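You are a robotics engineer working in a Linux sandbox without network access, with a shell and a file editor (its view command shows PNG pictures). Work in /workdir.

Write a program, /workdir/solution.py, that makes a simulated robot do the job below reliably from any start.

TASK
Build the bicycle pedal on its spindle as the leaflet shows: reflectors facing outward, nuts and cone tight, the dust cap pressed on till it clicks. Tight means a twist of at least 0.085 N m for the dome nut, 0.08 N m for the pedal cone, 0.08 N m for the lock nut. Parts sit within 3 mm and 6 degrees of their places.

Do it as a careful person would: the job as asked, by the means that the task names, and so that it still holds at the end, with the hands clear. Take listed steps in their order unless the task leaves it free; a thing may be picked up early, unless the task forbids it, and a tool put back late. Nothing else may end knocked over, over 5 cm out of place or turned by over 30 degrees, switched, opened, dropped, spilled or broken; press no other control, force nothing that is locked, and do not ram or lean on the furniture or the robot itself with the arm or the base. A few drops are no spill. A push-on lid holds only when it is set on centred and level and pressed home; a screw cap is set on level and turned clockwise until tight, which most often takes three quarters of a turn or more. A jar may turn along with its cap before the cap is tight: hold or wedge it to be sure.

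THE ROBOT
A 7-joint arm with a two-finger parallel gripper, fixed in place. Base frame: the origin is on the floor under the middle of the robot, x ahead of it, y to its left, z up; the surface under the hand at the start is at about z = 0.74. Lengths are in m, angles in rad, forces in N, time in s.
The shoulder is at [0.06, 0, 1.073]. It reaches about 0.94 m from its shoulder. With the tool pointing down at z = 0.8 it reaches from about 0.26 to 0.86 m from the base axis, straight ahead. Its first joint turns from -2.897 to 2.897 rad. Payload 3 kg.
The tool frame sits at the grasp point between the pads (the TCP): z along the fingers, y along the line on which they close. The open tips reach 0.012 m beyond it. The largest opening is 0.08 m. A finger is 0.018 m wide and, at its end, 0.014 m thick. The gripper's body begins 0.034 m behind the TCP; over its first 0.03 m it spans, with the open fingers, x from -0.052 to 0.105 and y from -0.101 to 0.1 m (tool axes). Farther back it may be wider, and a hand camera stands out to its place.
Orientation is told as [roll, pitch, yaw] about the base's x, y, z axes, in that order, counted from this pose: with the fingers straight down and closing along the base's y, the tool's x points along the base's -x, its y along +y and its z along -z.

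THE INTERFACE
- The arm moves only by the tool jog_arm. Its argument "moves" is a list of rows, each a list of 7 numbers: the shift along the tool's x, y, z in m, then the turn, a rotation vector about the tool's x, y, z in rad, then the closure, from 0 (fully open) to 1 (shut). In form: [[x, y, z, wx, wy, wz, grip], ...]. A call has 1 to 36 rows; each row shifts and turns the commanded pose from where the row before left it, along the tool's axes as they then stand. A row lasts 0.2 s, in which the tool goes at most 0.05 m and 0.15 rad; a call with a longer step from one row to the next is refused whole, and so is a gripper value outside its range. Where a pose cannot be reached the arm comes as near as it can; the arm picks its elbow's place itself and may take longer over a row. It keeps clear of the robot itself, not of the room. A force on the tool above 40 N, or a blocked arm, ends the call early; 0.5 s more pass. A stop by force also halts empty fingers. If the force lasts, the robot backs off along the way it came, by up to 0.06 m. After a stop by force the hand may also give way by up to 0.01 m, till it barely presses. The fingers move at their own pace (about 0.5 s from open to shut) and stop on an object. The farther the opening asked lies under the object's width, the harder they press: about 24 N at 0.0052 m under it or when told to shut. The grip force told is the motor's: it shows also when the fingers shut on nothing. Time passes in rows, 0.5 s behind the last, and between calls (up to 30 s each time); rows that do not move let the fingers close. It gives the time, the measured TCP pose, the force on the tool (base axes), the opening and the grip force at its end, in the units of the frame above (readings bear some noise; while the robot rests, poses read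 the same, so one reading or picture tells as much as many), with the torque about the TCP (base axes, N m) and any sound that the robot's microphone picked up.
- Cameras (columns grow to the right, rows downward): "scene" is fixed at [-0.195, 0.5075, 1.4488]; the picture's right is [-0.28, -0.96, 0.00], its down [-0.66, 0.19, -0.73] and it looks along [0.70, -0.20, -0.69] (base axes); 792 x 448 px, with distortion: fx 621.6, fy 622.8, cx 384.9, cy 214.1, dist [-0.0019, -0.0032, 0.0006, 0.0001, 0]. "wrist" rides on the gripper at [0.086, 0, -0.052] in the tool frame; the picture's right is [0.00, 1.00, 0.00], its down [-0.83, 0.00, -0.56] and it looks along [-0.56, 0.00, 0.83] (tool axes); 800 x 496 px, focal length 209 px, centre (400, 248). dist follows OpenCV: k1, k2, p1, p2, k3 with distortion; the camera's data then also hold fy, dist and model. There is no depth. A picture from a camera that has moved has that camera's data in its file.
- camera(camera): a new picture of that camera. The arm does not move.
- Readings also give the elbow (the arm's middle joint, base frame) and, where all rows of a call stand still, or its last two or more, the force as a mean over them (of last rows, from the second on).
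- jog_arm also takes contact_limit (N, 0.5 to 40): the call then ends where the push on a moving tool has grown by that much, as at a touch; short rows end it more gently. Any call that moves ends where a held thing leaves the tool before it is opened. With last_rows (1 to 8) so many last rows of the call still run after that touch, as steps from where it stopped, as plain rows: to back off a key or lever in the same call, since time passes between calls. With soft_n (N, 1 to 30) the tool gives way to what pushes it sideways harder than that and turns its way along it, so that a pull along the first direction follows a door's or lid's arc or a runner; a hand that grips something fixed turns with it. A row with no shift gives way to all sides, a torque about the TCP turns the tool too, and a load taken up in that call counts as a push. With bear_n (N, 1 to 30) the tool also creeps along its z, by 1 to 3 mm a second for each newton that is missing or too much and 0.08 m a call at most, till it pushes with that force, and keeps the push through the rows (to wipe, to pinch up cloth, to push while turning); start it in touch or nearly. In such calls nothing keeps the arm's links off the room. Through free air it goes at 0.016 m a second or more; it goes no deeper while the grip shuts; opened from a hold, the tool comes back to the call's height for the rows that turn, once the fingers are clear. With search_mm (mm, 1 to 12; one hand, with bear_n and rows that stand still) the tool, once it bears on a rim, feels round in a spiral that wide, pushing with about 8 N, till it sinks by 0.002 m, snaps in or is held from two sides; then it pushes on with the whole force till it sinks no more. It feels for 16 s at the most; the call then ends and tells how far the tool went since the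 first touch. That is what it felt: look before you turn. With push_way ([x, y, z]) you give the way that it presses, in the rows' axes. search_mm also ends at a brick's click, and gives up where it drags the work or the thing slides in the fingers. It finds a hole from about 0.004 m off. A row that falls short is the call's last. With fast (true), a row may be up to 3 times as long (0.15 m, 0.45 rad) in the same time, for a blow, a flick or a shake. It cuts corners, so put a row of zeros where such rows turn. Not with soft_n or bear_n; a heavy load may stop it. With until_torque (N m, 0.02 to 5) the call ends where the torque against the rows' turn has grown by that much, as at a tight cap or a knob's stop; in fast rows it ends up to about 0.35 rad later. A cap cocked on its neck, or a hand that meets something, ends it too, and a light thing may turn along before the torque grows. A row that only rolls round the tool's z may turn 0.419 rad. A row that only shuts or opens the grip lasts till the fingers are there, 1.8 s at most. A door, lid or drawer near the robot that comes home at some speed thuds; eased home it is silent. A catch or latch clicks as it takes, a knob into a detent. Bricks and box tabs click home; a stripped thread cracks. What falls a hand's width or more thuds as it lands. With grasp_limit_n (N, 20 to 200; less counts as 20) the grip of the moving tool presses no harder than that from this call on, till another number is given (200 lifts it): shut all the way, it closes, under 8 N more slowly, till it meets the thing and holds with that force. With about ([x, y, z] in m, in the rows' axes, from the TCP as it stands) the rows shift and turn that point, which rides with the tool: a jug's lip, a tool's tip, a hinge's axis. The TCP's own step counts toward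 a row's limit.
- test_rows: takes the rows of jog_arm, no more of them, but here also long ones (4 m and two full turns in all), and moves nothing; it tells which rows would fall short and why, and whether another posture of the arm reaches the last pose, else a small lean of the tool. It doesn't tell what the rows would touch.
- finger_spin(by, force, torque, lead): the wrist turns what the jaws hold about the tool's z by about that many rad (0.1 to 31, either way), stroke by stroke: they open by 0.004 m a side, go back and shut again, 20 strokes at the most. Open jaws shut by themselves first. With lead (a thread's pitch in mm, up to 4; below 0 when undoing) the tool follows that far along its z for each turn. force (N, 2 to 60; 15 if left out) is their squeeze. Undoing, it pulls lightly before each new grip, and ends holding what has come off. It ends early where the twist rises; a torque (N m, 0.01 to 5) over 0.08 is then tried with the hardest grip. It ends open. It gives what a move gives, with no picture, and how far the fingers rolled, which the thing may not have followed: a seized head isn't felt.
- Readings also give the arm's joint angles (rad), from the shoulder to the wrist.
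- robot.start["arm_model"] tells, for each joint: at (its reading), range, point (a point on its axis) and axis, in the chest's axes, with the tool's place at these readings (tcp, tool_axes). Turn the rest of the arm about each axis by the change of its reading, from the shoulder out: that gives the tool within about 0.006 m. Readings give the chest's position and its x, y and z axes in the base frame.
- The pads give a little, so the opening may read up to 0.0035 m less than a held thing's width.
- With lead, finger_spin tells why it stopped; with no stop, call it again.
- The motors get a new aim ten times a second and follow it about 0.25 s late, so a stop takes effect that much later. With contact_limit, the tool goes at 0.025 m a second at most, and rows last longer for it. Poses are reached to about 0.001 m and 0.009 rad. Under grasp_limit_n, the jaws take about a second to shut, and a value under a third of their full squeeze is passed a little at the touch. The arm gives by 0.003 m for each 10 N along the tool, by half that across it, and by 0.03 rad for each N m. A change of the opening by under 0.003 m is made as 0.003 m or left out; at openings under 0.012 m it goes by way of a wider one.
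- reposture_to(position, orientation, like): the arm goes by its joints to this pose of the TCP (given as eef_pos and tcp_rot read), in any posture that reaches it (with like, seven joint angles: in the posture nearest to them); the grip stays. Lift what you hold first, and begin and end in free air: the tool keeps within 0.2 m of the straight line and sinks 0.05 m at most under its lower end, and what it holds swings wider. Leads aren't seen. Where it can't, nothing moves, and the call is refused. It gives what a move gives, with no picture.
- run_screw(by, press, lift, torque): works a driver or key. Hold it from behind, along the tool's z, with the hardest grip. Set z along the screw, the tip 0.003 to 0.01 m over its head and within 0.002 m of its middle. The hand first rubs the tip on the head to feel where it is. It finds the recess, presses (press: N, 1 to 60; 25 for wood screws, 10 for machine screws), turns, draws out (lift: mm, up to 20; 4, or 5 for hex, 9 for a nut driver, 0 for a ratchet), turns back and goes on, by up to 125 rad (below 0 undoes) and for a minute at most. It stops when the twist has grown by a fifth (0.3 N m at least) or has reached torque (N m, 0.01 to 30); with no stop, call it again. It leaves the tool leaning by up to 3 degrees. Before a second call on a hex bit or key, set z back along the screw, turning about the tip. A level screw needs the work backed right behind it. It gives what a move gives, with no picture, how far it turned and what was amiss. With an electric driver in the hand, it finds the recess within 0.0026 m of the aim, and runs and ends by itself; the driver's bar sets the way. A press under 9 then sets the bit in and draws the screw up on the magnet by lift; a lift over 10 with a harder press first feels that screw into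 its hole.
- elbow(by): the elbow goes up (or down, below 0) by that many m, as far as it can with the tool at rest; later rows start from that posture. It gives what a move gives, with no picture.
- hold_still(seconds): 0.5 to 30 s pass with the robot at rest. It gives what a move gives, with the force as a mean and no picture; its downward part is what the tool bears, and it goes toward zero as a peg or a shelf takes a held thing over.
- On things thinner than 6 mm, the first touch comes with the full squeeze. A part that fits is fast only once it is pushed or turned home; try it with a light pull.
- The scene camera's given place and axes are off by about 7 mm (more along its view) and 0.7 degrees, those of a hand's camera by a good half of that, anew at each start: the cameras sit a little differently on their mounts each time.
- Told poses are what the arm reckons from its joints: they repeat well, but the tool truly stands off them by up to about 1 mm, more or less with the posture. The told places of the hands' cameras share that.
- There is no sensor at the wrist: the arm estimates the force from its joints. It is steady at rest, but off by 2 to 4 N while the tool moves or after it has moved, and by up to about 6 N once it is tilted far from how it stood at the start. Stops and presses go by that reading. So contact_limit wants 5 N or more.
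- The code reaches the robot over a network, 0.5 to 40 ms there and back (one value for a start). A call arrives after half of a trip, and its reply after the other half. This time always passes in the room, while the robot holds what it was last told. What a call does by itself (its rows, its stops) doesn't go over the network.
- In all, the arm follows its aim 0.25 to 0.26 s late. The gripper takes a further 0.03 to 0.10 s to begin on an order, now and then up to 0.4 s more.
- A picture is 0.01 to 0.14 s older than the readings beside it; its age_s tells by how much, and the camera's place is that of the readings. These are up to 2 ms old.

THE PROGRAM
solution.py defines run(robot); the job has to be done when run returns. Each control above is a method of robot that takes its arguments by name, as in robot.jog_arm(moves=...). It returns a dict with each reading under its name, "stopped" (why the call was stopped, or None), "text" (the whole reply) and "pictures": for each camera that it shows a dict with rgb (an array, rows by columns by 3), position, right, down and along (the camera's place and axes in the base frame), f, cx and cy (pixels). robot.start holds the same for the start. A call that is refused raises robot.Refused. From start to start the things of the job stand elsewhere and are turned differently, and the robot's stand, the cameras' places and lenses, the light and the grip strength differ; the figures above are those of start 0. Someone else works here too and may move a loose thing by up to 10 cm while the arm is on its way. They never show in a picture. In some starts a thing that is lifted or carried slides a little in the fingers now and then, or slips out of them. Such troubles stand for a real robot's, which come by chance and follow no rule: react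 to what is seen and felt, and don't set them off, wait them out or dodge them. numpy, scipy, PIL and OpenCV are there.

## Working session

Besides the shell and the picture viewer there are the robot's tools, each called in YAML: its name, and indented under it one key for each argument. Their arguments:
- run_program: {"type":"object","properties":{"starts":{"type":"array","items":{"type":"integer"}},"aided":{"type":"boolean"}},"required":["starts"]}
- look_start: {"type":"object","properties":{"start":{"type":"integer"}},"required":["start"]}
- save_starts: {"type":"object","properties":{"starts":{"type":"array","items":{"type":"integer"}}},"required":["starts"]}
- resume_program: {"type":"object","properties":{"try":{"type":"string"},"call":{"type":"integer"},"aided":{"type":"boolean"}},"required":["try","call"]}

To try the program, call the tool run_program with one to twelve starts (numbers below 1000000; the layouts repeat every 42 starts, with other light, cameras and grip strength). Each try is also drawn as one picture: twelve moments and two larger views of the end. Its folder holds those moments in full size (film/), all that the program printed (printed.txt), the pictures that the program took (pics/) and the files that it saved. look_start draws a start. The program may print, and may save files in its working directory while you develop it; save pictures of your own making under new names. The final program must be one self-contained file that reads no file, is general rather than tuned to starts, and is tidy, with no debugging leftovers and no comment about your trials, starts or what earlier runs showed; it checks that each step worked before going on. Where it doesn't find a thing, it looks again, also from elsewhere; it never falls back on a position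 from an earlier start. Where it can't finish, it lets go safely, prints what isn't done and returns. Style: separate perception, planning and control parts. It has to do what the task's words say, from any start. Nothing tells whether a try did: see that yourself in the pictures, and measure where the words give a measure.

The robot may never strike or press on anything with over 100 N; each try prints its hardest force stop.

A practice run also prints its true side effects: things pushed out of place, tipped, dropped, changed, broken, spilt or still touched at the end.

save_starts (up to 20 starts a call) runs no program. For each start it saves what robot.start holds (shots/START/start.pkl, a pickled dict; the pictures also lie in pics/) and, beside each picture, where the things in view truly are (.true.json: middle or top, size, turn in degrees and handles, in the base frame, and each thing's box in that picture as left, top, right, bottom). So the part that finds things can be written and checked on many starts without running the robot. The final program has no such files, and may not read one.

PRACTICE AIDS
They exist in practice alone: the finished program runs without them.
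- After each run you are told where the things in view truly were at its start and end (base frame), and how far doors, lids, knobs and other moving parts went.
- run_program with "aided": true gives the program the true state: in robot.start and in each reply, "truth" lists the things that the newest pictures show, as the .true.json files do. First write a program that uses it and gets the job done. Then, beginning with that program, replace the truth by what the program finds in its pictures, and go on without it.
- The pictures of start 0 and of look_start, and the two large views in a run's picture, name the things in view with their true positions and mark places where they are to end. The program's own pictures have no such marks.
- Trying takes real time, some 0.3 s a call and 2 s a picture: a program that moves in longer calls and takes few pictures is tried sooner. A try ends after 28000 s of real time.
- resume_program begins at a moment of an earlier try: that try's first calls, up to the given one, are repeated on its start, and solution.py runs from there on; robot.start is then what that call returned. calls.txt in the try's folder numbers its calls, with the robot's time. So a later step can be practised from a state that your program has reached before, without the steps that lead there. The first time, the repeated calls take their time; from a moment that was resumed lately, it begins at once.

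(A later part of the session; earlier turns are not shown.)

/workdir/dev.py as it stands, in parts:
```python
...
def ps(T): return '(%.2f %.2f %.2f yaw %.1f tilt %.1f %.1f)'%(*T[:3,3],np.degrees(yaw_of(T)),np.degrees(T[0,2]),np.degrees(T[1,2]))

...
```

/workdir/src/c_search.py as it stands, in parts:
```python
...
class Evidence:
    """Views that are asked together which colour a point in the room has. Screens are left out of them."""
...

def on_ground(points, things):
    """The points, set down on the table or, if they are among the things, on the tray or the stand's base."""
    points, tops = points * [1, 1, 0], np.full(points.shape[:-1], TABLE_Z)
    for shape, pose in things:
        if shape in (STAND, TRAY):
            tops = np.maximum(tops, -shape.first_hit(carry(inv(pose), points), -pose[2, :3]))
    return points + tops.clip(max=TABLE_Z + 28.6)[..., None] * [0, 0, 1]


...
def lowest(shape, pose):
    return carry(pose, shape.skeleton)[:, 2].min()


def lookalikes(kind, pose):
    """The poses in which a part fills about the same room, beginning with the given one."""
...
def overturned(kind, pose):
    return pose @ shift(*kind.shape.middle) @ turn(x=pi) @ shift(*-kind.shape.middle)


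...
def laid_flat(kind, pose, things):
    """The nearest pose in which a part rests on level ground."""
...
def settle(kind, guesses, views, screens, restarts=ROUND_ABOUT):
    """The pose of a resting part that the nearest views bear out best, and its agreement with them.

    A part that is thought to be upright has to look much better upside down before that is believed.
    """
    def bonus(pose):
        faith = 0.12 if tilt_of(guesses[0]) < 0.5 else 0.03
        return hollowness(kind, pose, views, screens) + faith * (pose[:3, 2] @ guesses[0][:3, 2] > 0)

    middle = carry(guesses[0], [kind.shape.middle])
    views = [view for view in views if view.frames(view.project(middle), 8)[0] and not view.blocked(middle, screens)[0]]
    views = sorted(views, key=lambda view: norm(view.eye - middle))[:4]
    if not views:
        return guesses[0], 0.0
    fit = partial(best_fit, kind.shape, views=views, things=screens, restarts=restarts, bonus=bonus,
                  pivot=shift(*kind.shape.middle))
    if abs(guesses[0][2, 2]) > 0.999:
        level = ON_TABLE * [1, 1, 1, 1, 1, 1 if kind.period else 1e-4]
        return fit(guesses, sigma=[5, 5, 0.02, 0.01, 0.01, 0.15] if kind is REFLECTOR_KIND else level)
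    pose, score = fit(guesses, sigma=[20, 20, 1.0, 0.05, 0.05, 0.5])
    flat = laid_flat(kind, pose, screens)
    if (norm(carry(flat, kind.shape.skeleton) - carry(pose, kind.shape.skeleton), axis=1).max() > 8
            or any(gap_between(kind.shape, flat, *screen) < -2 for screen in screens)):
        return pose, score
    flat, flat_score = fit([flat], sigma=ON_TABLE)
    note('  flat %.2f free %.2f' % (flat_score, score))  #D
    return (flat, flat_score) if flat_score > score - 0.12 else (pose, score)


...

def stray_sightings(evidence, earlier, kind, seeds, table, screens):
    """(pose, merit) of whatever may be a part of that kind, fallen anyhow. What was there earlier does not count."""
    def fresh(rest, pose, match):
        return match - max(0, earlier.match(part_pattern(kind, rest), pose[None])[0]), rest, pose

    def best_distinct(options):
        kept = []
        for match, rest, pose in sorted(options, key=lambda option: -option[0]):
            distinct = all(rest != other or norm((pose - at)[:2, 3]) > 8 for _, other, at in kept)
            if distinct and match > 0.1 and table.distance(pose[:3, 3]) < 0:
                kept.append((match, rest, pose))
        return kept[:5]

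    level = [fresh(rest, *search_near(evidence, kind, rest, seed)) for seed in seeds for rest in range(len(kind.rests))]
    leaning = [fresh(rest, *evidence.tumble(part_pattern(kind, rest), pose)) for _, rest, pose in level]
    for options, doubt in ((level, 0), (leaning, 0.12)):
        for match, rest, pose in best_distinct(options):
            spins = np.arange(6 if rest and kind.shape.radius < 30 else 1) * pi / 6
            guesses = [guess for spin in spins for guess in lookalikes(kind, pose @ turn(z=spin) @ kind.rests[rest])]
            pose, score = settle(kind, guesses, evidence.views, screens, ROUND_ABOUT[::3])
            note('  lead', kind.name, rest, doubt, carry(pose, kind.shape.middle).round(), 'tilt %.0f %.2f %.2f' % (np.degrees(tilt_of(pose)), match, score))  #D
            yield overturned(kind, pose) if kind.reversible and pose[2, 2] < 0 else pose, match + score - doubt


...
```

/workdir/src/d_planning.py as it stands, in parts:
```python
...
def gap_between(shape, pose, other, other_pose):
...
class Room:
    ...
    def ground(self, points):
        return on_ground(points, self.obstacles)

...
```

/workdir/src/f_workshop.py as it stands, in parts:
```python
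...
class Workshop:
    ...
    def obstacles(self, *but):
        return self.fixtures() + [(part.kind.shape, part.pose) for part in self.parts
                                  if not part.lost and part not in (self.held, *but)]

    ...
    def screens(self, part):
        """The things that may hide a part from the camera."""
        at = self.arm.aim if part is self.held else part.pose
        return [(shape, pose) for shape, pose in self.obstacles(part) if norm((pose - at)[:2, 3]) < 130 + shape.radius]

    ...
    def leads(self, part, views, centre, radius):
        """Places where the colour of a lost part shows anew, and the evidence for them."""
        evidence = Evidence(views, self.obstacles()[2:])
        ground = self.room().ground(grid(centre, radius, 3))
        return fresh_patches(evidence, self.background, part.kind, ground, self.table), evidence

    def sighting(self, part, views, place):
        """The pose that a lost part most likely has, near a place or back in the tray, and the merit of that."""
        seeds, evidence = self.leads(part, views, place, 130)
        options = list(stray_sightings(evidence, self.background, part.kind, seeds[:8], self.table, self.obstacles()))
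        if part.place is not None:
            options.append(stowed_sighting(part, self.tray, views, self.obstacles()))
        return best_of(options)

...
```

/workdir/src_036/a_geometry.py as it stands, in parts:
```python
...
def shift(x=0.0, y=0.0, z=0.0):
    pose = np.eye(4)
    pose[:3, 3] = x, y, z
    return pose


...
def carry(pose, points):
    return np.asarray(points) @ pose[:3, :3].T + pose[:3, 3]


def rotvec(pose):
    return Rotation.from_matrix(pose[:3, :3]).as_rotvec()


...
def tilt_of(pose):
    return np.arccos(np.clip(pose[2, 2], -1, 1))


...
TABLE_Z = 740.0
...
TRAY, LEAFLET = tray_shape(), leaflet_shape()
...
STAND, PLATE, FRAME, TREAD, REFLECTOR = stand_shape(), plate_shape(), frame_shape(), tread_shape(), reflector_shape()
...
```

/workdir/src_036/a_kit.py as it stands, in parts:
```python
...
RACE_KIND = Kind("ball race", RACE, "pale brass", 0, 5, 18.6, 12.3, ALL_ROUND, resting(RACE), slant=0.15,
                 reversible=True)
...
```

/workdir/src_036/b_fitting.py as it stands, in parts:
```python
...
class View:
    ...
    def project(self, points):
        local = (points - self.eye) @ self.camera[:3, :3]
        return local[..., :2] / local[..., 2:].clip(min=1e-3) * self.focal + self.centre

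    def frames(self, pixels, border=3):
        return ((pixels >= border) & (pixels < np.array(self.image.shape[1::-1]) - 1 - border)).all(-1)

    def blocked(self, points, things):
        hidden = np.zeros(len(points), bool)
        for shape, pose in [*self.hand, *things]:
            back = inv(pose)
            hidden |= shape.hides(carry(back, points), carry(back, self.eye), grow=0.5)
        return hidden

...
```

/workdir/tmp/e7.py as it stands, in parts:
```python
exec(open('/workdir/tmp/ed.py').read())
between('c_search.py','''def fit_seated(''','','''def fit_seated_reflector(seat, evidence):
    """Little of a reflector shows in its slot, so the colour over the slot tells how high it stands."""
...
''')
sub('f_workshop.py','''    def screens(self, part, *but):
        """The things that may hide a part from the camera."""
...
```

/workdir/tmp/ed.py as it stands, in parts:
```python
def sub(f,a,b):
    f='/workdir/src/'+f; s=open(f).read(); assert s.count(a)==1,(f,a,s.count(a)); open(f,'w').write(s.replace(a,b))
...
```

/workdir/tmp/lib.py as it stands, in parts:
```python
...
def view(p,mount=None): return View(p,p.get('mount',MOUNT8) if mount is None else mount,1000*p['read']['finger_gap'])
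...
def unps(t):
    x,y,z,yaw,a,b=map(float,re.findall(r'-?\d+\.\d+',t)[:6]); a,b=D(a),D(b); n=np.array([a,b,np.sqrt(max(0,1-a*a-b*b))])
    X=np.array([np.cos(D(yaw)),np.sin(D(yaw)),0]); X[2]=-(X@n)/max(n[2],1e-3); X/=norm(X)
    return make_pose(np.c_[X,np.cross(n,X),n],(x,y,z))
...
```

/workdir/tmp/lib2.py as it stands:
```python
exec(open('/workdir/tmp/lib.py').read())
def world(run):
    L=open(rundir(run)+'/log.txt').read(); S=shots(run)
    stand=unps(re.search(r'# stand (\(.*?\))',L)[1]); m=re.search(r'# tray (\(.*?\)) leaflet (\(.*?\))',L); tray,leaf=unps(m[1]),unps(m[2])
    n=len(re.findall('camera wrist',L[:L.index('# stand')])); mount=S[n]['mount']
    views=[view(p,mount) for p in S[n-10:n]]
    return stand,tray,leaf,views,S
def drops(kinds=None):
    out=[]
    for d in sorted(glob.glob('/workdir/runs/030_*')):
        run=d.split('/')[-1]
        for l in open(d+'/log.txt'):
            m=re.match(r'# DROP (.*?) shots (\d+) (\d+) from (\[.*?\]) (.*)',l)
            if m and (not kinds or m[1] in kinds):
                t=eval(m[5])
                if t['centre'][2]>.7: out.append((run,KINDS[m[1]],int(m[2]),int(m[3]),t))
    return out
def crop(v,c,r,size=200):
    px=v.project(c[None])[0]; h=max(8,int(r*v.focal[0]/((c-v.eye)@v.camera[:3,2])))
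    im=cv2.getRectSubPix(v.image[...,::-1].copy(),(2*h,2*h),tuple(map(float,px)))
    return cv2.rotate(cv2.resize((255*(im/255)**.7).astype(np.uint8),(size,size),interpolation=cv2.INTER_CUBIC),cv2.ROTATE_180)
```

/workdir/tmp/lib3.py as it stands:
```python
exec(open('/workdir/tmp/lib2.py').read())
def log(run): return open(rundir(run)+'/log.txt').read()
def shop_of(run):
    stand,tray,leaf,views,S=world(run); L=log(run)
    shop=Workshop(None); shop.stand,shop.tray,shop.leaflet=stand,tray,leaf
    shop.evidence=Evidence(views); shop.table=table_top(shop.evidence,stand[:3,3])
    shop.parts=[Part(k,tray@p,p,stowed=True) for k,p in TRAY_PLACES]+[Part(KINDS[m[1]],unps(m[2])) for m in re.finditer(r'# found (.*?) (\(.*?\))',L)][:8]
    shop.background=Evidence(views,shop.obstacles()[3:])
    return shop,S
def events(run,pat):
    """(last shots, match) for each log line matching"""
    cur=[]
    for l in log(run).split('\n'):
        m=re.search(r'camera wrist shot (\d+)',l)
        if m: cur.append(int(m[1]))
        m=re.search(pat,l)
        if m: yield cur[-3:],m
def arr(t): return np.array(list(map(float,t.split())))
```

```bash
cd /workdir; cat src/e_arm.py; cat src/g_job.py
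```

```text
# ======================================================================================
# Control
# ======================================================================================

class Unfinished(Exception):
    """The job cannot be finished."""


class Setback(Exception):
    """A step went wrong in a way that another attempt may mend."""


class NoGrasp(Setback):
    """The hand cannot get at a part in the way that is needed."""


class Dropped(Setback):
    def __str__(self):
        return "the part has left the fingers"


class Arm:
    """Moves the hand to poses in the base frame, keeping track of the pose last commanded."""

    def __init__(self, robot):
        self.robot, self.reading = robot, robot.start
        self.mount = CAMERA_MOUNT
        self.closure = float(np.clip(1 - self.gap / OPEN, 0, 1)) if self.reading["grasp_force"] < 5 else 1.0
        self.offset = np.zeros(3)
        self.aim = self.measured

    @property
    def gap(self):
        return 1000 * self.reading["finger_gap"]

    @property
    def force(self):
        return np.array(self.reading["wrist_force"])

    @property
    def measured(self):
        """The tool's pose by the last reading, shifted into the frame in which the hand camera is told."""
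        axes = Rotation.from_euler("xyz", self.reading["tcp_rot"]).as_matrix() @ POINTING_DOWN[:3, :3]
        return make_pose(axes, 1000 * np.array(self.reading["eef_pos"]) + self.offset)

    def call(self, control, **arguments):
        try:
            return getattr(self.robot, control)(**arguments)
        except self.robot.Refused as refusal:
            raise Setback(f"the robot refused a call: {refusal}") from refusal

    def look(self):
        view = View(self.call("camera", camera="wrist")["pictures"]["wrist"], self.mount, self.gap)
        change = 0.8 * (view.tool - self.measured)[:3, 3]
        self.offset = self.offset + change
        self.aim = shift(*change) @ self.aim
        return view

    def rows_to(self, goals, stride, sweep):
        """Rows that lead straight from goal to goal, and the commanded pose after each."""
        rows, poses = [], [self.aim]
        for goal in goals:
            start = poses[-1]
            count = path_length(start, goal, stride, sweep)
            for share in np.arange(1, count + 1) / count:
                step = inv(poses[-1]) @ between(start, goal, share)
                slide, swing = step[:3, 3].round(1), rotvec(step).round(3)
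                rows.append([*map(float, slide / 1000), *map(float, swing), self.closure])
                poses.append(poses[-1] @ shift(*slide) @ turn(*swing))
        return rows, poses

    def can_reach(self, *goals):
        rows = self.rows_to(goals, 200, 0.6)[0]
        with suppress(Setback):
            return "every row is in reach" in self.call("test_rows", moves=rows[:36])["text"]
        return False

    def raise_elbow(self):
        """The elbow drifts aside as the arm works, while the plans count on its being up."""
        way = wrist_of(self.aim) - SHOULDER
        aside = (1000 * np.array(self.reading["elbow"]) - SHOULDER) @ [-way[1], way[0], 0] / norm(way[:2])
        if abs(aside) > 60:
            self.reading = self.call("elbow", by=0.2)
            note('  elbow %.0f -> %.0f' % (aside, (1000 * np.array(self.reading["elbow"]) - SHOULDER) @ [-way[1], way[0], 0] / norm(way[:2])), (self.measured - self.aim)[:3, 3].round(1))  #D

    def move(self, *goals, stride=40.0, sweep=0.14, sync=True, **limits):
        """Returns whether the hand came to the last goal without a stop."""
        rows, poses = self.rows_to(goals, stride, sweep)
        for first in range(0, len(rows), 36):
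            self.reading = self.call("jog_arm", moves=rows[first:first + 36], **limits)
            stop = self.reading["stopped"]
            if stop:
                self.aim = self.stop_pose(poses[first:first + 37]) if "row's line" in stop else self.measured
                if "left the tool" in stop:
                    raise Dropped
                return False
        self.aim = poses[-1]
        slack = (self.measured - self.aim)[:3, 3]
        self.aim = shift(*(0.3 * slack * (sync and norm(slack) < 1.5))) @ self.aim
        return True

    def stop_pose(self, poses):
        """After a touch, the commanded pose is that point of the rows' path which lies nearest to the tool."""
        measured, options = self.measured, []
        for start, end in zip(poses, poses[1:]):
            way, rest = (np.r_[step[:3, 3], 100 * rotvec(step)] for step in (inv(start) @ end, inv(start) @ measured))
            share = np.clip(way @ rest / max(way @ way, 1e-9), 0, 1)
            options.append((norm(rest - share * way), between(start, end, share)))
        miss, pose = min(options, key=lambda option: option[0])
        return pose if miss < 3 else measured

    def go(self, *goals, **options):
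        """Moves through free air, and makes sure of having arrived."""
        for _ in range(3):
            if not self.move(*goals, goals[-1], **options):
                raise Setback(f"the arm was stopped: {self.reading['stopped']}")
            miss = inv(self.aim) @ self.measured
            if norm(miss[:3, 3]) < 1.6 and norm(rotvec(miss)) < 0.013:
                return
            self.aim, goals = self.measured, goals[-1:]
        if norm(miss[:3, 3]) > 4:
            raise Setback("the arm does not reach its goal")

    def reach_down(self, goal):
        """Lowers the open hand round a part, gently."""
        for _ in range(2):
            if self.move(goal, goal, goal, stride=4, contact_limit=9):
                break
        if norm((self.measured - goal)[:3, 3]) > 2.5:
            raise Setback("the hand does not come down to the part")

    def press(self, goal, most):
        """Pushes down harder and harder at a pose, up to that many N. Returns whether something has clicked."""
        for depth in np.arange(0, 14, 1.5):
            free = self.move(shift(z=-depth) @ goal, shift(z=-depth) @ goal, stride=1.5, sync=False)
            note('  pressed', self.reading.get('heard'), self.force, (self.measured - goal)[:3, 3].round(1))  #D
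            if "snap" in self.reading.get("heard", ""):
                return True
            if not free or self.force[2] > most or (self.measured - goal)[2, 3] < -3:
                break
        return False

    def jaws(self, gap):
        self.closure = float(np.clip(1 - gap / OPEN, 0, 1))
        self.reading = self.call("jog_arm", moves=[[0.0] * 6 + [self.closure]])

    def roll(self, angle):
        self.move(self.aim @ turn(z=angle), self.aim @ turn(z=angle))

    def strokes(self, count, angle, start):
        """Turns a nut clockwise stroke by stroke, beginning and ending with open jaws at the pose start."""
        def rows(roll, closure):
            return [[0.0] * 6 + [closure]] + [[0.0] * 5 + [roll / 3, closure]] * 3 + [[0.0] * 6 + [closure]]

        for first in range(0, count, 3):
            stroke = rows(angle, 1.0) + rows(-angle, self.closure)
            self.reading = self.call("jog_arm", moves=stroke * min(3, count - first))
            if "thud" in self.reading.get("heard", ""):
                raise Setback("something has fallen")
            if self.reading["stopped"]:
                self.aim = self.measured
                self.jaws(OPEN * (1 - self.closure))
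            self.go(start)

    def spin(self, start, **how):
        """A stroke of the robot's own nut turning, which ends with open jaws. Returns whether the twist was reached."""
        self.go(start)
        self.reading = self.call("finger_spin", **how)
        self.aim, self.closure = self.measured, float(np.clip(1 - self.gap / OPEN, 0, 1))
        note('  spin', how['torque'], self.reading['text'][self.reading['text'].find('fingers rolled'):][:64].replace('\n', ' '))  #D
        return "twist at the wrist rose" in self.reading["text"]


# ======================================================================================
# The leaflet's steps
# ======================================================================================

STROKE = pi / 3
ALONG = (0, pi)
FRAME_Z, TREAD_Z, PLATE_Z = 38.5, 3.1, 71.0


@dataclass(eq=False)
class Step:
    name: str
    kind: Kind
    seat: np.ndarray        # where the part belongs, counted from its carrier
    carrier: "Step"         # the step whose part takes it; None for the stand
    entry: float            # how far over its seat the part first meets the spindle, a rod or the slot
    stop: float             # how far over its seat it is let go, or meets its thread
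    headings: tuple = ()    # for a part that is round or a nut: those of the hand that keep clear of the rest
    pitch: float = 0.0      # of its thread
    twist: float = 0.0      # N m to which it is tightened
    part: Part = None
    attempts: int = 0
    fast: bool = False      # the nut has been tightened, or the cap pressed home


def leaflet_steps():
    sides, turning = (turn(), turn(z=pi)), tuple(heading + STROKE / 2 for heading in ALONG)
    frame = Step("frame", FRAME_KIND, shift(z=FRAME_Z), None, 104.5, 0)
    treads = [Step("tread", TREAD_KIND, side @ shift(ROD_X, 0, TREAD_Z), frame, 80, 0) for side in sides]
    return [
        Step("lower ball race", RACE_KIND, shift(z=36.5), None, 106.5, 75.5, ALL_ROUND),
        frame,
        *treads,
        *(Step("reflector", REFLECTOR_KIND, shift(9.7, 0, 8), tread, 60, 19) for tread in treads),
        Step("end plate", PLATE_KIND, shift(z=PLATE_Z), frame, 33.5, 0),
        *(Step("dome nut", DOME_KIND, side @ shift(ROD_X, 0, PLATE_Z + 4), frame, 8, 5.5, turning, 0.8, 0.1)
          for side in sides),
        Step("upper ball race", RACE_KIND, shift(z=117.8), None, 25.2, 5, (-0.4, 0, 0.4, pi - 0.4, pi, pi + 0.4)),
        Step("cone", CONE_KIND, shift(z=123.1), None, 20, 4.5, turning, 1.0, 0.12),
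        Step("lock nut", LOCK_NUT_KIND, shift(z=133.1), None, 10, 7, ALL_ROUND, 1.0, 0.15),
        Step("dust cap", CAP_KIND, shift(z=75.4), frame, 35, 3.5, ALL_ROUND),
    ]


class Assembly:
    """Builds the pedal."""

    def __init__(self, shop):
        self.shop, self.arm = shop, shop.arm
        self.to_do, self.done = leaflet_steps(), []

    @property
    def frame(self):
        return next(part for part in self.shop.parts if part.kind is FRAME_KIND)

    @property
    def treads(self):
        return [step for step in self.done if step.kind is TREAD_KIND]

    def seat_of(self, step):
        return (self.shop.stand if step.carrier is None else step.carrier.part.pose) @ step.seat

    def best_seat(self, step, hold):
        """Of a part's equivalent poses in its seat, the one that suits the arm best with this hold; and its cost."""
        seat, options = self.seat_of(step), []
        if step.headings:
            spins = np.array(step.headings) - heading_of(inv(hold))
        else:
            spins = np.arange(0, 2 * pi - 0.01, step.kind.period)
        for spin in spins:
            tool = seat @ turn(z=spin) @ inv(hold)
            tools = [tool, tool @ turn(z=STROKE)] if step.pitch else [tool]
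            if all(reachable(tool, 0) for tool in tools):
                options.append((max(map(twist_cost, tools)), seat @ turn(z=spin)))
        return min(options, key=lambda option: option[0], default=(np.inf, None))[::-1]

    # ---- Checking ----

    def inspect(self, count=2):
        """Views of the pedal from that many sides. The frame has some play, and what it carries goes with it."""
        shop, tools = self.shop, []
        hang = max([0] + [carry(hold, shape.skeleton)[:, 2].max() for shape, hold in shop.load()])
        for heading in np.arange(12) * pi / 6:
            tool = drawn_in(shop.stand @ tool_pose((0, 0, max(172, 160 + hang)), heading) @ shift(x=-15))
            if reachable(tool) and heading % pi > 0.1 and (count > 2 or heading % (pi / 2) > 0.1):
                tools.append(tool)
        tools.sort(key=twist_of)
        now = twist_of(self.arm.aim)
        spans = [tools[first:first + 3 * count - 2:3] for first in range(len(tools))]
        spans = [span for span in spans if len(span) == max(map(len, spans))]
        chosen = min((way for span in spans for way in (span, span[::-1])), key=lambda way: abs(twist_of(way[0]) - now))
        views = [shop.look_from(tool) for tool in chosen]
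        for top in [step for step in self.done if step.kind in (FRAME_KIND, PLATE_KIND)][-1:]:
            over = top.seat if top.carrier else np.eye(4)
            pose = fit_pose(top.kind.shape, self.frame.pose @ over, views, FRAME_PLAY, FINE, shop.screens(top.part))
            self.carry_along(self.frame, pose @ inv(over))
            note(' frame', ps(inv(self.shop.stand) @ self.frame.pose))  #D
        for step in self.treads:
            self.measure(step, views)
        return views

    def carry_along(self, part, pose):
        """Gives a part on the pedal a new pose, and those that it carries with it."""
        for step in self.done:
            if step.carrier and step.carrier.part is part:
                self.carry_along(step.part, pose @ inv(part.pose) @ step.part.pose)
        part.pose = pose

    def measure(self, step, views):
        """Takes the pose of a part on the pedal anew. Returns whether it is seen there."""
        part, seat = step.part, self.seat_of(step)
        pose, score = fit_seated(part.kind, seat, views, self.shop.screens(part))
        note(' seen', step.name, ps(inv(seat) @ pose), '%.2f' % score)  #D
        if score > SEATED:
            self.carry_along(part, pose)
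        return score > SEATED

    def offset(self, step):
        return inv(self.seat_of(step)) @ step.part.pose

    def review(self, step):
        """Looks at the pedal. Returns whether the step's part is on it; if it should be but is not, it is lost."""
        shop, part = self.shop, step.part
        views = self.inspect(3 if step.kind in (FRAME_KIND, TREAD_KIND) else 2)
        if shop.held is part or norm((part.pose - shop.stand)[:2, 3]) > 50:
            return False
        part.lost = not (self.measure(step, views) or self.measure(step, self.inspect(4)))
        return not part.lost

    def is_home(self, step):
        """Pictures tell heights only roughly, so a part that stays where it is when worked on is given more leeway."""
        offset = self.offset(step)
        if (step.pitch or step.kind is CAP_KIND) and not step.fast:
            return False
        return norm(offset[:3, 3]) < min(1.1 + 0.5 * step.attempts, 2.8) and tilt_of(offset) < 0.07

    def askew(self, step):
        return abs(yaw_of(self.offset(step)))

    # ---- Fitting ----

    def line_up(self, goal):
        """Brings the held part to a pose, always by the same short way so that the joints' play repeats."""
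        arm, hold = self.arm, self.shop.hold
        tool = goal @ inv(hold)
        run_in = carry(turn(z=bearing_of(goal[:3, 3])), [0, 2, 4])
        for _ in range(4):
            arm.move(shift(*run_in) @ tool, tool, tool, sync=False)
            miss = (goal - arm.measured @ hold)[:2, 3]
            if norm(miss) < 0.2:
                break
            tool = shift(*miss) @ tool
        note('  line', miss.round(2))  #D
        return tool

    def lower(self, tool, seat, step):
        """Lowers the held part till its stop or till it sticks, slowly where it may; returns how far over its seat."""
        left = (self.arm.measured @ self.shop.hold - seat)[2, 3]
        while True:
            levels = [left]
            while levels[-1] > step.stop - 1:
                delicate = levels[-1] > step.entry - 5 or levels[-1] < step.stop + 9
                levels.append(levels[-1] - (1.2 if delicate else 3.5))
            self.arm.move(*(shift(z=level) @ tool for level in (*levels[1:-1], step.stop - 1)), contact_limit=7)
            before, left = left, (self.arm.measured @ self.shop.hold - seat)[2, 3]
            note('  lowered to', (self.arm.measured @ self.shop.hold - seat)[:3, 3].round(2), self.arm.force, bool(self.arm.reading['stopped']))  #D
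            if left < step.stop + 1.2 or before - left < 1.2:
                return left

    def insert(self, step):
        """Threads the held part on as far as its stop; where it sticks, it is lifted a little and tried aside."""
        shop = self.shop
        seat, left = self.best_seat(step, shop.hold)[0], step.entry
        if seat is None:
            shop.put_down()
            raise Setback(f"the {step.name} cannot be fitted as it was held")
        shop.travel(shift(z=step.entry + 10) @ seat @ inv(shop.hold))
        shop.check_hold()
        tag(step.name + ' hover')  #D
        for hop in hops(step.kind):
            rise = left + 1.5
            tool = shift(z=-rise) @ self.line_up(shift(z=rise) @ seat @ hop)
            if self.lower(tool, seat, step) > step.stop + 1.2:
                shop.check_hold()
            left = (self.arm.measured @ shop.hold - seat)[2, 3]
            if left < step.stop + 1.2:
                return
        raise Setback(f"the {step.name} sticks {left:.0f} mm over its seat")

    def feel_for_thread(self, step):
        """A nut that is upside down, which may not show, slides past the thread when it is pushed on."""
        arm, shop = self.arm, self.shop
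        start = arm.aim
        arm.move(shift(z=2 - step.stop) @ start, shift(z=1 - step.stop) @ start, stride=1.2, contact_limit=7)
        note('  felt', (arm.measured @ shop.hold - self.seat_of(step))[:3, 3].round(1), arm.force)  #D
        if (arm.measured @ shop.hold - self.seat_of(step))[2, 3] < 0.4 * step.stop:
            shop.hold, step.part.pose = overturned(step.kind, shop.hold), overturned(step.kind, step.part.pose)
            raise Setback(f"the {step.name} is upside down")
        arm.move(start, sync=False)

    def fit(self, step):
        """Puts the held part on the pedal and lets go of it; a nut is screwed down, and the cap pressed on."""
        step.fast = False
        self.insert(step)
        if step.kind is CAP_KIND:
            step.fast = self.arm.press(shift(z=-step.stop) @ self.arm.aim, 28)
        if step.kind in (CONE_KIND, LOCK_NUT_KIND):
            self.feel_for_thread(step)
        if step.pitch:
            self.arm.roll(STROKE)
        self.shop.release(8)
        if step.pitch:
            self.screw_down(step, step.stop)

    def hand_at(self, step, place):
        """A pose of the hand, fingers down, with the TCP at a place that is counted from the step's seat."""
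        for grip in (tool_pose(place, heading) for heading in ALONG):
            seat = self.best_seat(step, inv(grip))[0]
            if seat is not None:
                return seat @ grip
        raise Setback(f"the hand cannot get at the {step.name}")

    def approach(self, tool, gap):
        """Lowers the hand, opened that wide, to a pose on the pedal."""
        self.shop.rise(TABLE_Z + 172)
        self.arm.jaws(gap)
        self.shop.travel(shift(z=max(20, TABLE_Z + 172 - tool[2, 3])) @ tool)

    def screw_down(self, step, rise):
        """Runs a nut down from that far over its seat, the last turns with an eye on the twist, and tightens it."""
        arm, start = self.arm, self.hand_at(step, (0, 0, TIP + 2.3))
        arm.go(start)
        arm.strokes(round((rise / step.pitch - 2.3) * 2 * pi / STROKE), STROKE, start)
        stroke = partial(arm.spin, start, by=STROKE, lead=step.pitch)
        for _ in range(24):
            if stroke(torque=step.twist):
                stroke(torque=1.4 * step.twist)
                step.fast = stroke(torque=step.twist)
            if step.fast or arm.gap < step.kind.width + 3:
                return

    def square_up(self, step, lag):
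        """Takes a tread by its outer end and turns it into line, and beyond that by the angle by which it lags.

        The frame goes along first, as far as its pegs let it.
        """
        error = yaw_of(self.offset(step))
        play = wrap(yaw_of(self.frame.pose) - yaw_of(self.shop.stand), pi) + np.sign(error) * 0.04
        goal = self.frame.pose @ turn(z=-play) @ step.seat @ turn(z=-np.sign(error) * lag)
        grip = min((tool_pose((16, 0, 61.5), heading) for heading in ALONG),
                   key=lambda grip: (not reachable(goal @ grip, 0), twist_cost(goal @ grip)))
        start = self.seat_of(step) @ turn(z=error) @ grip
        self.approach(start, 44)
        self.arm.reach_down(start)
        self.arm.jaws(0)
        self.arm.move(goal @ grip, goal @ grip, sweep=0.03, sync=False)
        self.arm.jaws(36)

    def mend(self, step):
        """Works on a part that is on the pedal, but not home."""
        shop, kind = self.shop, step.kind
        rise = self.offset(step)[2, 3]
        note(' MEND', step.name, '%.1f' % rise)  #D
        if step.pitch:
            start = self.hand_at(step, (0, 0, TIP + 2.3))
            self.approach(start, kind.width + 8)
            self.arm.reach_down(start)
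            if rise < 1:    # the twist of a nut that is tight already does not rise, so it is eased first
                self.arm.roll(STROKE)
                self.arm.strokes(3, -STROKE, self.arm.aim)
            self.screw_down(step, min(rise, step.stop))
            step.fast |= rise < 1 and step.attempts > 2     # not even the hardest grip moves it
        elif kind in (CAP_KIND, REFLECTOR_KIND):
            top = self.hand_at(step, (4 * (kind is REFLECTOR_KIND), 0, kind.shape.skeleton[:, 2].max() + TIP))
            self.approach(shift(z=rise) @ top, 0)
            self.arm.go(shift(z=rise + 8) @ top)
            self.arm.press(top, 36 if kind is CAP_KIND else 6)
            step.fast = True
        else:
            tool = step.part.pose @ inv(self.seat_of(step)) @ self.hand_at(step, (0, 0, kind.grip_height))
            self.approach(tool, kind.width + 12)
            shop.grip(step.part, Grasp(tool, kind.width))
            self.fit(step)

    def attempt(self, step):
        """Takes a step up from whatever state the last attempt has left, and checks the outcome."""
        shop = self.shop
        step.attempts += 1
        on_pedal = step.attempts > 1 and self.review(step)
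        if not (on_pedal and self.is_home(step)):
            if on_pedal:
                self.mend(step)
            else:
                shop.fetch(step.part)
                self.fit(step)
            shop.rise(TABLE_Z + 172)
            if not (self.review(step) and self.is_home(step)):
                raise Setback(f"the {step.name} is not in its place")

    def straighten(self, last_chance):
        """The treads can turn on their rods while the other parts are fitted. The cap will be in the way of them."""
        count, tolerance, lag = (4, 0.04, 0.03) if last_chance else (2, 0.17, 0.0)
        if last_chance:
            self.inspect(count)
        for _ in range(8):
            worst = max(self.treads, key=self.askew, default=None)
            if worst is None or self.askew(worst) < tolerance:
                return
            note(' SQUARE %.1f lag %.1f' % (np.degrees(self.askew(worst)), np.degrees(lag)))  #D
            side = np.sign(yaw_of(self.offset(worst)))
            self.square_up(worst, lag)
            self.inspect(count)
            lag = np.clip(lag + side * yaw_of(self.offset(worst)), 0, 0.2)

    def choose_part(self, step):
        """Of the parts that are left for a step, the nearest of those that can be taken as they rest."""
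        def trouble(part):
            return part.lost, not any(fitting_grasps(part, self.shop.room(part))), norm(part.pose[:2, 3])

        parts = [part for part in self.shop.parts if part.kind is step.kind and not part.fitted]
        for part in parts:
            part.use_cost = lambda hold: self.best_seat(step, hold)[1]
        return min(parts, key=trouble)

    def build(self):
        shop = self.shop
        while self.to_do:
            step = self.to_do[0]
            note('STEP', step.name)  #D
            shop.persist(partial(self.straighten, step.kind is CAP_KIND))
            step.part = self.choose_part(step)
            inject(self, step)  #D
            shop.persist(partial(self.attempt, step))
            step.part.fitted = True
            self.done.append(self.to_do.pop(0))

    def faults(self):
        return ([f"the {step.name} is not fitted" for step in self.to_do]
                + [f"a tread stands {np.degrees(self.askew(step)):.0f} degrees askew"
                   for step in self.treads if self.askew(step) > np.radians(6)])


def run(robot):
    robot = Spy(robot)  #D
    shop = Workshop(Arm(robot))
    robot.arm = shop.arm  #D
    assembly = Assembly(shop)
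    try:
        shop.persist(shop.survey, 3)
        shop.clear_the_way()
        assembly.build()
    except Exception as reason:     # whatever has gone wrong, the hand still has to let go safely
        print(f"Stopped: {reason}.")
        import traceback; note('EXC', traceback.format_exc())  #D
    finally:  #D
        dump()  #D
    shop.withdraw()
    faults = assembly.faults()
    print(f"Not done: {'; '.join(faults)}." if faults else "The pedal is built.")
```

```bash
cd /workdir; cp -r src src_037; cat > tmp/e1.py <<'EOF'
exec(open('/workdir/tmp/ed.py').read())
sub('c_search.py','''    middle = carry(guesses[0], [kind.shape.middle])
    views = [view for view in views if view.frames(view.project(middle), 8)[0] and not view.blocked(middle, screens)[0]]
    views = sorted(views, key=lambda view: norm(view.eye - middle))[:4]
''','''    marks = carry(guesses[0], [kind.shape.middle * [1, 1, level] for level in ((1, 0.3, 1.7) if kind.tall else (1,))])
    views = [view for view in views if view.frames(view.project(marks[0]), 8) and not all(view.blocked(marks, screens))]
    views = sorted(views, key=lambda view: norm(view.eye - marks[0]))[:4]
''')
sub('c_search.py','''def on_ground(points, things):
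    """The points, set down on the table or, if they are among the things, on the tray or the stand's base."""
''','''def is_ground(shape, pose):
    """Whether other things can come to rest on this one."""
    return shape in (STAND, TRAY, PLATE) and pose[2, 3] < TABLE_Z + 30


def on_ground(points, things):
    """The points, set down on the table or on whichever of the things is ground."""
''')
sub('c_search.py','''        if shape in (STAND, TRAY):
''','''        if is_ground(shape, pose):
''')
sub('f_workshop.py','''        evidence = Evidence(views, self.obstacles()[2:])
''','''        steel = part.kind.colour == "steel"     # which does not show against the end plate
        evidence = Evidence(views, [thing for thing in self.obstacles()[2:] if steel or not is_ground(*thing)])
''')
EOF
cat tmp/ed.py; python3 tmp/e1.py; cat > tmp/c3.py <<'EOF'
exec(open('/workdir/tmp/lib3.py').read())
run='037_start54'
for ii,m in list(events(run,r'SIGHTING ball race \[(.*?)\]'))[:3]:
    shop,S=shop_of(run); part=shop.parts[0]
    cands=[p for p in shop.parts if p.kind is RACE_KIND]
    part=min(cands,key=lambda p:norm(p.pose[:2,3]-[496,353])); part.lost=True; part.stowed=False; NOTES.clear()
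    pose,mer=shop.sighting(part,[view(S[i]) for i in ii],arr(m[1])); print(ii,m[1],ps(pose),'%.2f'%mer); print('\n'.join(NOTES[:6]))
run='037_start83'
shop,S=shop_of(run)
ii,m=list(events(run,r'confirm reflector (\(.*?\)) moved 0.0 0.00'))[-1]
for k in (2,3):
    print(k,ps(shop.parts[k].pose))
part=max(shop.parts[2:4],key=lambda p:norm(p.pose[:2,3]-[452,517])); part.pose=unps(m[1]); part.stowed=False
pose,sc=settle(part.kind,lookalikes(part.kind,part.pose),[view(S[ii[-1]])],shop.screens(part)); print(m[1],ps(pose),sc)
EOF
python3 tmp/c3.py
```

```text
def sub(f,a,b):
    f='/workdir/src/'+f; s=open(f).read(); assert s.count(a)==1,(f,a,s.count(a)); open(f,'w').write(s.replace(a,b))
def between(f,a,b,new):
    f='/workdir/src/'+f; s=open(f).read(); assert s.count(a)==1,(f,a,s.count(a)); i=s.index(a); j=s.index(b,i) if b else len(s); open(f,'w').write(s[:i]+new+s[j:])
[18, 19, 20] 363. 493. 740. (418.39 435.11 765.99 yaw -0.0 tilt 0.0 -0.0) 0.94
  lead ball race 0 0 [418. 435. 768.] tilt 0 0.26 0.68
  lead ball race 0 0.12 [509. 433. 772.] tilt 45 0.34 0.65
  flat 0.67 free 0.70
  lead ball race 0 0.12 [418. 435. 768.] tilt 0 0.30 0.67
[21, 22, 23] 502. 431. 740. (461.42 495.06 783.78 yaw 4.7 tilt -33.7 36.5) 1.04
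  lead ball race 0 0 [419. 435. 768.] tilt 0 0.32 0.70
  flat 0.66 free 0.71
  lead ball race 0 0.12 [419. 435. 768.] tilt 0 0.41 0.66
  lead ball race 0 0.12 [460. 497. 785.] tilt 60 0.41 0.76
  lead ball race 0 0.12 [438. 504. 751.] tilt 64 0.36 0.00
  lead ball race 0 0.12 [434. 371. 744.] tilt 61 0.20 0.25
[24, 25, 26] 461. 499. 740. (418.97 435.14 765.99 yaw -0.0 tilt -0.0 -0.0) 1.09
  lead ball race 0 0 [419. 435. 768.] tilt 0 0.39 0.70
  flat 0.69 free 0.71
  lead ball race 0 0.12 [419. 435. 768.] tilt 0 0.46 0.69
  lead ball race 0 0.12 [546. 351. 746.] tilt 45 0.38 0.00
  lead ball race 0 0.12 [567. 376. 750.] tilt 45 0.38 0.00
2 (476.37 486.61 749.99 yaw -46.4 tilt 0.0 0.0)
3 (444.65 519.92 749.99 yaw 133.6 tilt 0.0 0.0)
(452.78 517.44 765.69 yaw -16.9 tilt 0.2 0.1) (452.94 517.69 765.69 yaw -16.8 tilt 0.0 -0.0) 0.7576715367777214
```

```bash
cd /workdir; cat tmp/d4.py; ls tmp/*.pkl tmp/*.txt 2>/dev/null
```

```text
exec(open("/workdir/tmp/lib2.py").read())
import time
DR=drops(); cv2.setNumThreads(1)
def truth_pose(t,k): 
    c=1000*np.array(t['centre']); return c
@lru_cache(1)
def setting(run):
    stand,tray,leaf,sv,S=world(run); L=open(rundir(run)+'/log.txt').read()
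    parts=[(KINDS[m[1]],unps(m[2])) for m in re.finditer(r'# found (.*?) (\(.*?\))',L)]+[(k,tray@p) for k,p in TRAY_PLACES]
    return stand,tray,leaf,sv,S,parts,Evidence(sv,[(k.shape,p) for k,p in parts])
@lru_cache(1)
def TABLE(run): return table_top(Evidence(setting(run)[3]),setting(run)[0][:3,3])
def scene(n):
    run,k,a,b,t=DR[n]; stand,tray,leaf,sv,S,parts,earlier=setting(run)
    vs=[view(S[i]) for i in range(a+1,b+1)]
    T=[1000*np.array(x['centre']) for i in range(a,b+1) for x in S[i]['truth']]
    still=[(kk.shape,p) for kk,p in parts if any(norm(carry(p,kk.shape.middle)-c)<4 for c in T) and norm(carry(p,kk.shape.middle)-1000*np.array(t['centre']))>4]
    return vs,stand,tray,leaf,still,earlier
def who(p,k,run,b,stand):
    m=carry(p,k.shape.middle); x=min(setting(run)[4][b]['truth'],key=lambda x:norm(1000*np.array(x['centre'])-m)); d=norm(1000*np.array(x['centre'])-m)
    return (x['name'] if d<30 else '')+str(carry(inv(stand),m).round().astype(int))
def test(n):
    run,k,a,b,t=DR[n]; vs,stand,tray,leaf,still,earlier=scene(n); fx=[(STAND,stand),(TRAY,tray)]
    NOTES.clear(); t0=time.time(); c=1000*np.array(t['centre'])
    ev=Evidence(vs,still+[(LEAFLET,leaf)]); table=TABLE(run); seeds=fresh_patches(ev,earlier,k,on_ground(grid(c+[20,-25,0],130,3),fx),table)[:8]
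    R=sorted(stray_sightings(ev,earlier,k,seeds,table,fx+still),key=lambda r:-r[1])
    near=[r for r in R if norm(carry(r[0],k.shape.middle)-c)<25]; far=[r for r in R if norm(carry(r[0],k.shape.middle)-c)>=25]
    same=[1000*np.array(x['centre']) for x in setting(run)[4][b]['truth'] if x['name']==t['name']]
    false=[r for r in far if all(norm(carry(r[0],k.shape.middle)-q)>25 for q in same)]
    s='%2d %-9s z%d t%3d | '%(n,k.name,c[2]-740,t['tilt'])
    if near:
        p,m=near[0]; s+='merit %.2f err %.1f tilt %3.0f yaw %4.0f/%4.0f'%(m,norm(carry(p,k.shape.middle)-c),np.degrees(tilt_of(p)),np.degrees(yaw_of(p)),t['yaw'])
    else: s+='MISSED'
    print(s,'| false %.2f %s'%((false[0][1],who(false[0][0],k,run,b,stand)) if false else (0,'')),'%.0fs'%(time.time()-t0),flush=True)
    return near[0][0] if near else None
if __name__=='__main__':
    ns=eval(sys.argv[1]); out={}
    for n in ns:
        out[n]=test(n)
        if len(sys.argv)>2: print('\n'.join(NOTES))
    for n,p in out.items(): pickle.dump(p,open('/workdir/tmp/dp%d.pkl'%n,'wb'))
tmp/cal.pkl
tmp/dp0.pkl
tmp/dp1.pkl
tmp/dp10.pkl
tmp/dp11.pkl
tmp/dp12.pkl
tmp/dp13.pkl
tmp/dp14.pkl
tmp/dp15.pkl
tmp/dp16.pkl
tmp/dp17.pkl
tmp/dp18.pkl
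tmp/dp19.pkl
tmp/dp2.pkl
tmp/dp20.pkl
tmp/dp21.pkl
tmp/dp22.pkl
tmp/dp23.pkl
tmp/dp24.pkl
tmp/dp25.pkl
tmp/dp26.pkl
tmp/dp27.pkl
tmp/dp28.pkl
tmp/dp29.pkl
tmp/dp3.pkl
tmp/dp30.pkl
tmp/dp31.pkl
tmp/dp32.pkl
tmp/dp33.pkl
tmp/dp34.pkl
tmp/dp35.pkl
tmp/dp36.pkl
tmp/dp37.pkl
tmp/dp38.pkl
tmp/dp39.pkl
tmp/dp4.pkl
tmp/dp40.pkl
tmp/dp41.pkl
tmp/dp42.pkl
tmp/dp43.pkl
tmp/dp44.pkl
tmp/dp45.pkl
tmp/dp46.pkl
tmp/dp47.pkl
tmp/dp48.pkl
tmp/dp49.pkl
tmp/dp5.pkl
tmp/dp50.pkl
tmp/dp51.pkl
tmp/dp52.pkl
tmp/dp53.pkl
tmp/dp54.pkl
tmp/dp55.pkl
tmp/dp56.pkl
tmp/dp57.pkl
tmp/dp58.pkl
tmp/dp59.pkl
tmp/dp6.pkl
tmp/dp7.pkl
tmp/dp8.pkl
tmp/dp9.pkl
tmp/l11.txt
tmp/o1.txt
tmp/o2.txt
tmp/worlds.pkl
tmp/worlds42.pkl
```

```bash
cd /workdir; cat > tmp/e2.py <<'EOF'
exec(open('/workdir/tmp/ed.py').read())
sub('c_search.py','''def stray_sightings(''','''def can_rest(kind, pose, things):
    """Whether a part could stay in a pose: about flat on the ground, or leaning on something and held up from below."""
    shape, flat = kind.shape, laid_flat(kind, pose, things)
    if norm(rotvec(inv(flat) @ pose)) < 0.35 and abs(lowest(shape, flat) - lowest(shape, pose)) < 6:
        return True
    gaps, sunk = (np.array([gap_between(shape, at, *thing) for thing in things]) for at in (pose, shift(z=-6) @ pose))
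    return any(gaps < 6) and (lowest(shape, pose) < TABLE_Z + 6 or any(sunk < gaps.clip(max=2) - 1.5))


def stray_sightings(''')
sub('c_search.py','''            yield overturned(kind, pose) if kind.reversible and pose[2, 2] < 0 else pose, match + score - doubt
''','''            merit = match + score - doubt - 0.3 * (not can_rest(kind, pose, screens))
            yield overturned(kind, pose) if kind.reversible and pose[2, 2] < 0 else pose, merit
''')
sub('c_search.py',"""'tilt %.0f %.2f %.2f' % (np.degrees(tilt_of(pose)), match, score))  #D""","""'tilt %.0f %.2f %.2f' % (np.degrees(tilt_of(pose)), match, score), can_rest(kind, pose, screens))  #D""")
EOF
python3 tmp/e2.py; python3 tmp/c3.py | head -12
sed -e "s/np.degrees(yaw_of(p)),t\['yaw'\])/np.degrees(yaw_of(p)),t['yaw'])+('' if can_rest(k,p,fx+still) else ' NOREST')/" -e "s/for n,p in out.items.*/pass/" tmp/d4.py > tmp/d5.py
(python3 tmp/d5.py 'range(0,30)' > tmp/o1.txt 2>&1 &  python3 tmp/d5.py 'range(30,60)' > tmp/o2.txt 2>&1; wait); cat tmp/o1.txt tmp/o2.txt | cut -c1-110
```

```text
[18, 19, 20] 363. 493. 740. (418.39 435.11 765.99 yaw -0.0 tilt 0.0 -0.0) 0.94
  lead ball race 0 0 [418. 435. 768.] tilt 0 0.26 0.68 True
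  lead ball race 0 0.12 [509. 433. 772.] tilt 45 0.34 0.65 True
  flat 0.67 free 0.70
  lead ball race 0 0.12 [418. 435. 768.] tilt 0 0.30 0.67 True
[21, 22, 23] 502. 431. 740. (419.15 434.93 765.98 yaw 0.0 tilt -0.0 0.0) 1.02
  lead ball race 0 0 [419. 435. 768.] tilt 0 0.32 0.70 True
  flat 0.66 free 0.71
  lead ball race 0 0.12 [419. 435. 768.] tilt 0 0.41 0.66 True
  lead ball race 0 0.12 [460. 497. 785.] tilt 60 0.41 0.76 False
  lead ball race 0 0.12 [438. 504. 751.] tilt 64 0.36 0.00 True
  lead ball race 0 0.12 [434. 371. 744.] tilt 61 0.20 0.25 True
 0 reflector z3 t 90 | merit 1.41 err 0.8 tilt  90 yaw -114/ -90 | false 0.42 [-140  -40   30] 11s
 1 lock nut  z4 t  0 | merit 1.53 err 0.8 tilt   0 yaw   71/  70 | false -0.00 [-50 219  -4] 6s
 2 reflector z13 t 90 | merit 1.30 err 1.5 tilt  90 yaw  100/ -34 | false 0.65 pedal ball race[-230  -15   11]
 3 tread     z13 t 90 | merit 1.06 err 0.9 tilt  90 yaw   18/ -88 | false 0.61 rubber tread[-62 101  34] 10s
 4 ball race z28 t  0 | merit 1.17 err 1.3 tilt   0 yaw  -53/ -69 | false 0.95 [-273   30   11] 3s
 5 ball race z15 t 17 | merit 1.22 err 1.0 tilt  22 yaw   15/ -32 | false 0.86 [-96  59  10] 6s
 6 dome nut  z7 t  0 | merit 1.45 err 1.0 tilt   0 yaw    0/   8 | false 0.00  5s
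 7 frame     z42 t  0 | merit 1.08 err 2.0 tilt   0 yaw  136/ 136 | false 0.50 [348 -56  40] 11s
 8 cone      z144 t 32 | MISSED | false 0.91 [-58  90   9] 10s
 9 reflector z10 t104 | merit 1.14 err 2.6 tilt  69 yaw   46/  57 | false 0.00  8s
10 tread     z13 t 90 | merit 1.35 err 1.0 tilt  90 yaw  -53/-164 | false 0.73 dust cap[-117 -109   34] 20s
11 dome nut  z36 t 90 | merit 1.35 err 0.5 tilt  90 yaw  112/-158 | false 0.00  6s
12 cone      z5 t  0 | merit 1.37 err 0.4 tilt   0 yaw    0/ -14 | false 0.68 dome nut[ 0  4 39] 10s
13 tread     z12 t 90 | merit 1.23 err 0.8 tilt  90 yaw -132/-132 | false 0.58 [-33  70  12] 17s
14 frame     z14 t 92 | merit 1.01 err 0.9 tilt  92 yaw -178/   1 | false 0.72 [-3 52 65] 13s
15 reflector z10 t105 | merit 1.29 err 0.9 tilt  75 yaw   50/  50 | false 0.52 pedal reflector[-69  64  30] 6s
16 ball race z2 t180 | merit 1.16 err 0.7 tilt   0 yaw    0/ -26 | false 0.00  1s
17 lock nut  z38 t 49 | merit 1.09 err 0.9 tilt  48 yaw   46/   0 | false 0.85 pedal ball race[  2 -94   4] 5s
18 ball race z12 t180 | merit 1.11 err 0.5 tilt   0 yaw    0/  87 | false 0.78 [-132  -25   38] 3s
19 tread     z13 t 90 | merit 1.27 err 1.1 tilt  90 yaw  -95/ -46 | false 0.64 [-49 -99  13] 15s
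20 tread     z13 t 90 | merit 1.25 err 1.7 tilt  90 yaw   54/  20 | false 0.00  11s
21 frame     z19 t100 | merit 1.14 err 2.4 tilt 101 yaw  -22/ 158 | false 0.60 [312  63  37] 15s
22 ball race z12 t  0 | merit 1.12 err 0.7 tilt   0 yaw   -0/-104 | false 0.92 [-270  -27    9] 2s
23 reflector z3 t 90 | merit 1.35 err 1.2 tilt  90 yaw -170/-162 | false 0.56 [98 26 29] 9s
24 reflector z29 t 90 | merit 0.86 err 17.9 tilt  36 yaw   -4/ -67 | false 0.60 pedal parts board[-181  -28   
25 cone      z9 t 90 | merit 1.17 err 1.6 tilt  90 yaw   56/ 144 | false 1.00 [ 254 -100   10] 14s
26 dust cap  z17 t180 | merit 0.99 err 0.8 tilt 180 yaw   -0/ 138 | false 0.91 rubber tread[ 257 -105   15] 10
27 dome nut  z6 t 90 | merit 1.49 err 1.3 tilt  90 yaw   89/  -1 | false 0.00  4s
28 dome nut  z7 t  0 | merit 1.50 err 1.3 tilt   0 yaw   -0/ -80 | false 0.00  9s
29 ball race z12 t180 | merit 1.01 err 0.8 tilt   0 yaw   -0/  53 | false 0.56 [-101  -43   29] 3s
30 frame     z14 t 92 | merit 1.26 err 0.7 tilt  92 yaw -111/-111 | false 1.07 [-13  41  90] 13s
31 tread     z18 t 80 | merit 1.26 err 2.0 tilt  80 yaw   10/  10 | false 0.59 rubber tread[-48 -88  34] 12s
32 reflector z9 t102 | merit 1.05 err 2.7 tilt  77 yaw  -71/ -65 | false 0.60 [-86 -30  32] 8s
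33 tread     z34 t  0 | merit 1.41 err 1.6 tilt   0 yaw  -25/ -25 | false 0.83 [-70 -56  41] 12s
34 dome nut  z6 t 90 | merit 1.52 err 2.4 tilt  90 yaw -103/ 163 | false 0.00  6s
35 dust cap  z15 t 90 | MISSED | false 0.00  0s
36 reflector z9 t 99 | merit 1.20 err 0.9 tilt  80 yaw -153/-155 | false 0.80 pedal reflector[-78 -23   6] 8s
37 ball race z12 t180 | merit 1.07 err 1.6 tilt   0 yaw   -0/ -16 | false 0.00  1s
38 lock nut  z7 t 90 | merit 1.33 err 1.4 tilt  90 yaw  -79/ -81 | false 0.93 pedal frame[187 -18   7] 7s
39 end plate z27 t 47 | merit 0.18 err 2.6 tilt  26 yaw   68/-110 | false 0.60 lock nut[ 49 -17  21] 1s
40 ball race z12 t180 | merit 1.05 err 1.5 tilt   0 yaw   -0/-161 | false 0.37 [-265  -21    4] 2s
41 reflector z11 t 76 | merit 1.50 err 0.9 tilt  76 yaw  -45/ -45 | false 0.68 pedal reflector[-88  -8  29] 7s
42 reflector z3 t 90 | merit 1.38 err 0.6 tilt  90 yaw   -7/ 176 | false 0.72 [-52  11  37] 12s
43 ball race z2 t  0 | merit 1.19 err 0.8 tilt   0 yaw   -0/  16 | false 0.00  2s
44 frame     z15 t 95 | merit 1.34 err 0.9 tilt  92 yaw  133/ 133 | false 0.72 [ 353 -106   52] 15s
45 lock nut  z34 t  0 | merit 1.52 err 1.5 tilt   0 yaw  -15/  45 | false 0.63 pedal ball race[-78  22   4] 6s
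46 tread     z12 t 90 | merit 1.15 err 0.7 tilt  90 yaw  -88/ -88 | false 0.65 [-180 -154   34] 9s
47 ball race z12 t180 | merit 0.95 err 0.9 tilt   0 yaw   -0/ -17 | false 0.59 end plate[-180   18   11] 3s
48 tread     z27 t 73 | merit 0.93 err 5.8 tilt  72 yaw  -48/ -53 | false 0.00  12s
49 end plate z31 t 25 | merit 0.78 err 4.6 tilt  20 yaw  142/ -41 | false 0.69 rubber tread[-50   6  42] 3s
50 dome nut  z7 t  0 | merit 1.52 err 0.5 tilt   0 yaw    0/-127 | false 0.46 pedal ball race[-77  29  -2] 5s
51 dust cap  z15 t 90 | merit 1.31 err 1.1 tilt  90 yaw  -97/ 173 | false 0.40 [309 -67  23] 7s
52 reflector z3 t 90 | merit 1.43 err 0.4 tilt  90 yaw   69/  77 | false 0.56 [-107  -22   30] 11s
53 tread     z28 t118 | merit 1.24 err 0.9 tilt 118 yaw  116/ 116 | false 0.29 rubber tread[-40  19  41] 12s
54 dome nut  z37 t  0 | merit 1.11 err 1.7 tilt   0 yaw    0/ 113 | false 0.00  4s
55 cone      z5 t180 | merit 1.42 err 0.7 tilt 180 yaw   -0/ 101 | false 0.85 rubber tread[-85  24   9] 13s
56 tread     z18 t 97 | merit 1.46 err 1.0 tilt  97 yaw  145/ 145 | false 0.83 rubber tread[-67  51  12] 15s
57 frame     z14 t 92 | merit 1.14 err 1.7 tilt  92 yaw   60/  60 | false 0.70 [104  14  35] 14s
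58 reflector z10 t103 | merit 1.41 err 0.5 tilt  78 yaw   22/  12 | false 0.00  8s
59 ball race z32 t  0 | merit 1.02 err 0.6 tilt   2 yaw   27/ -55 | false 0.00  1s
```

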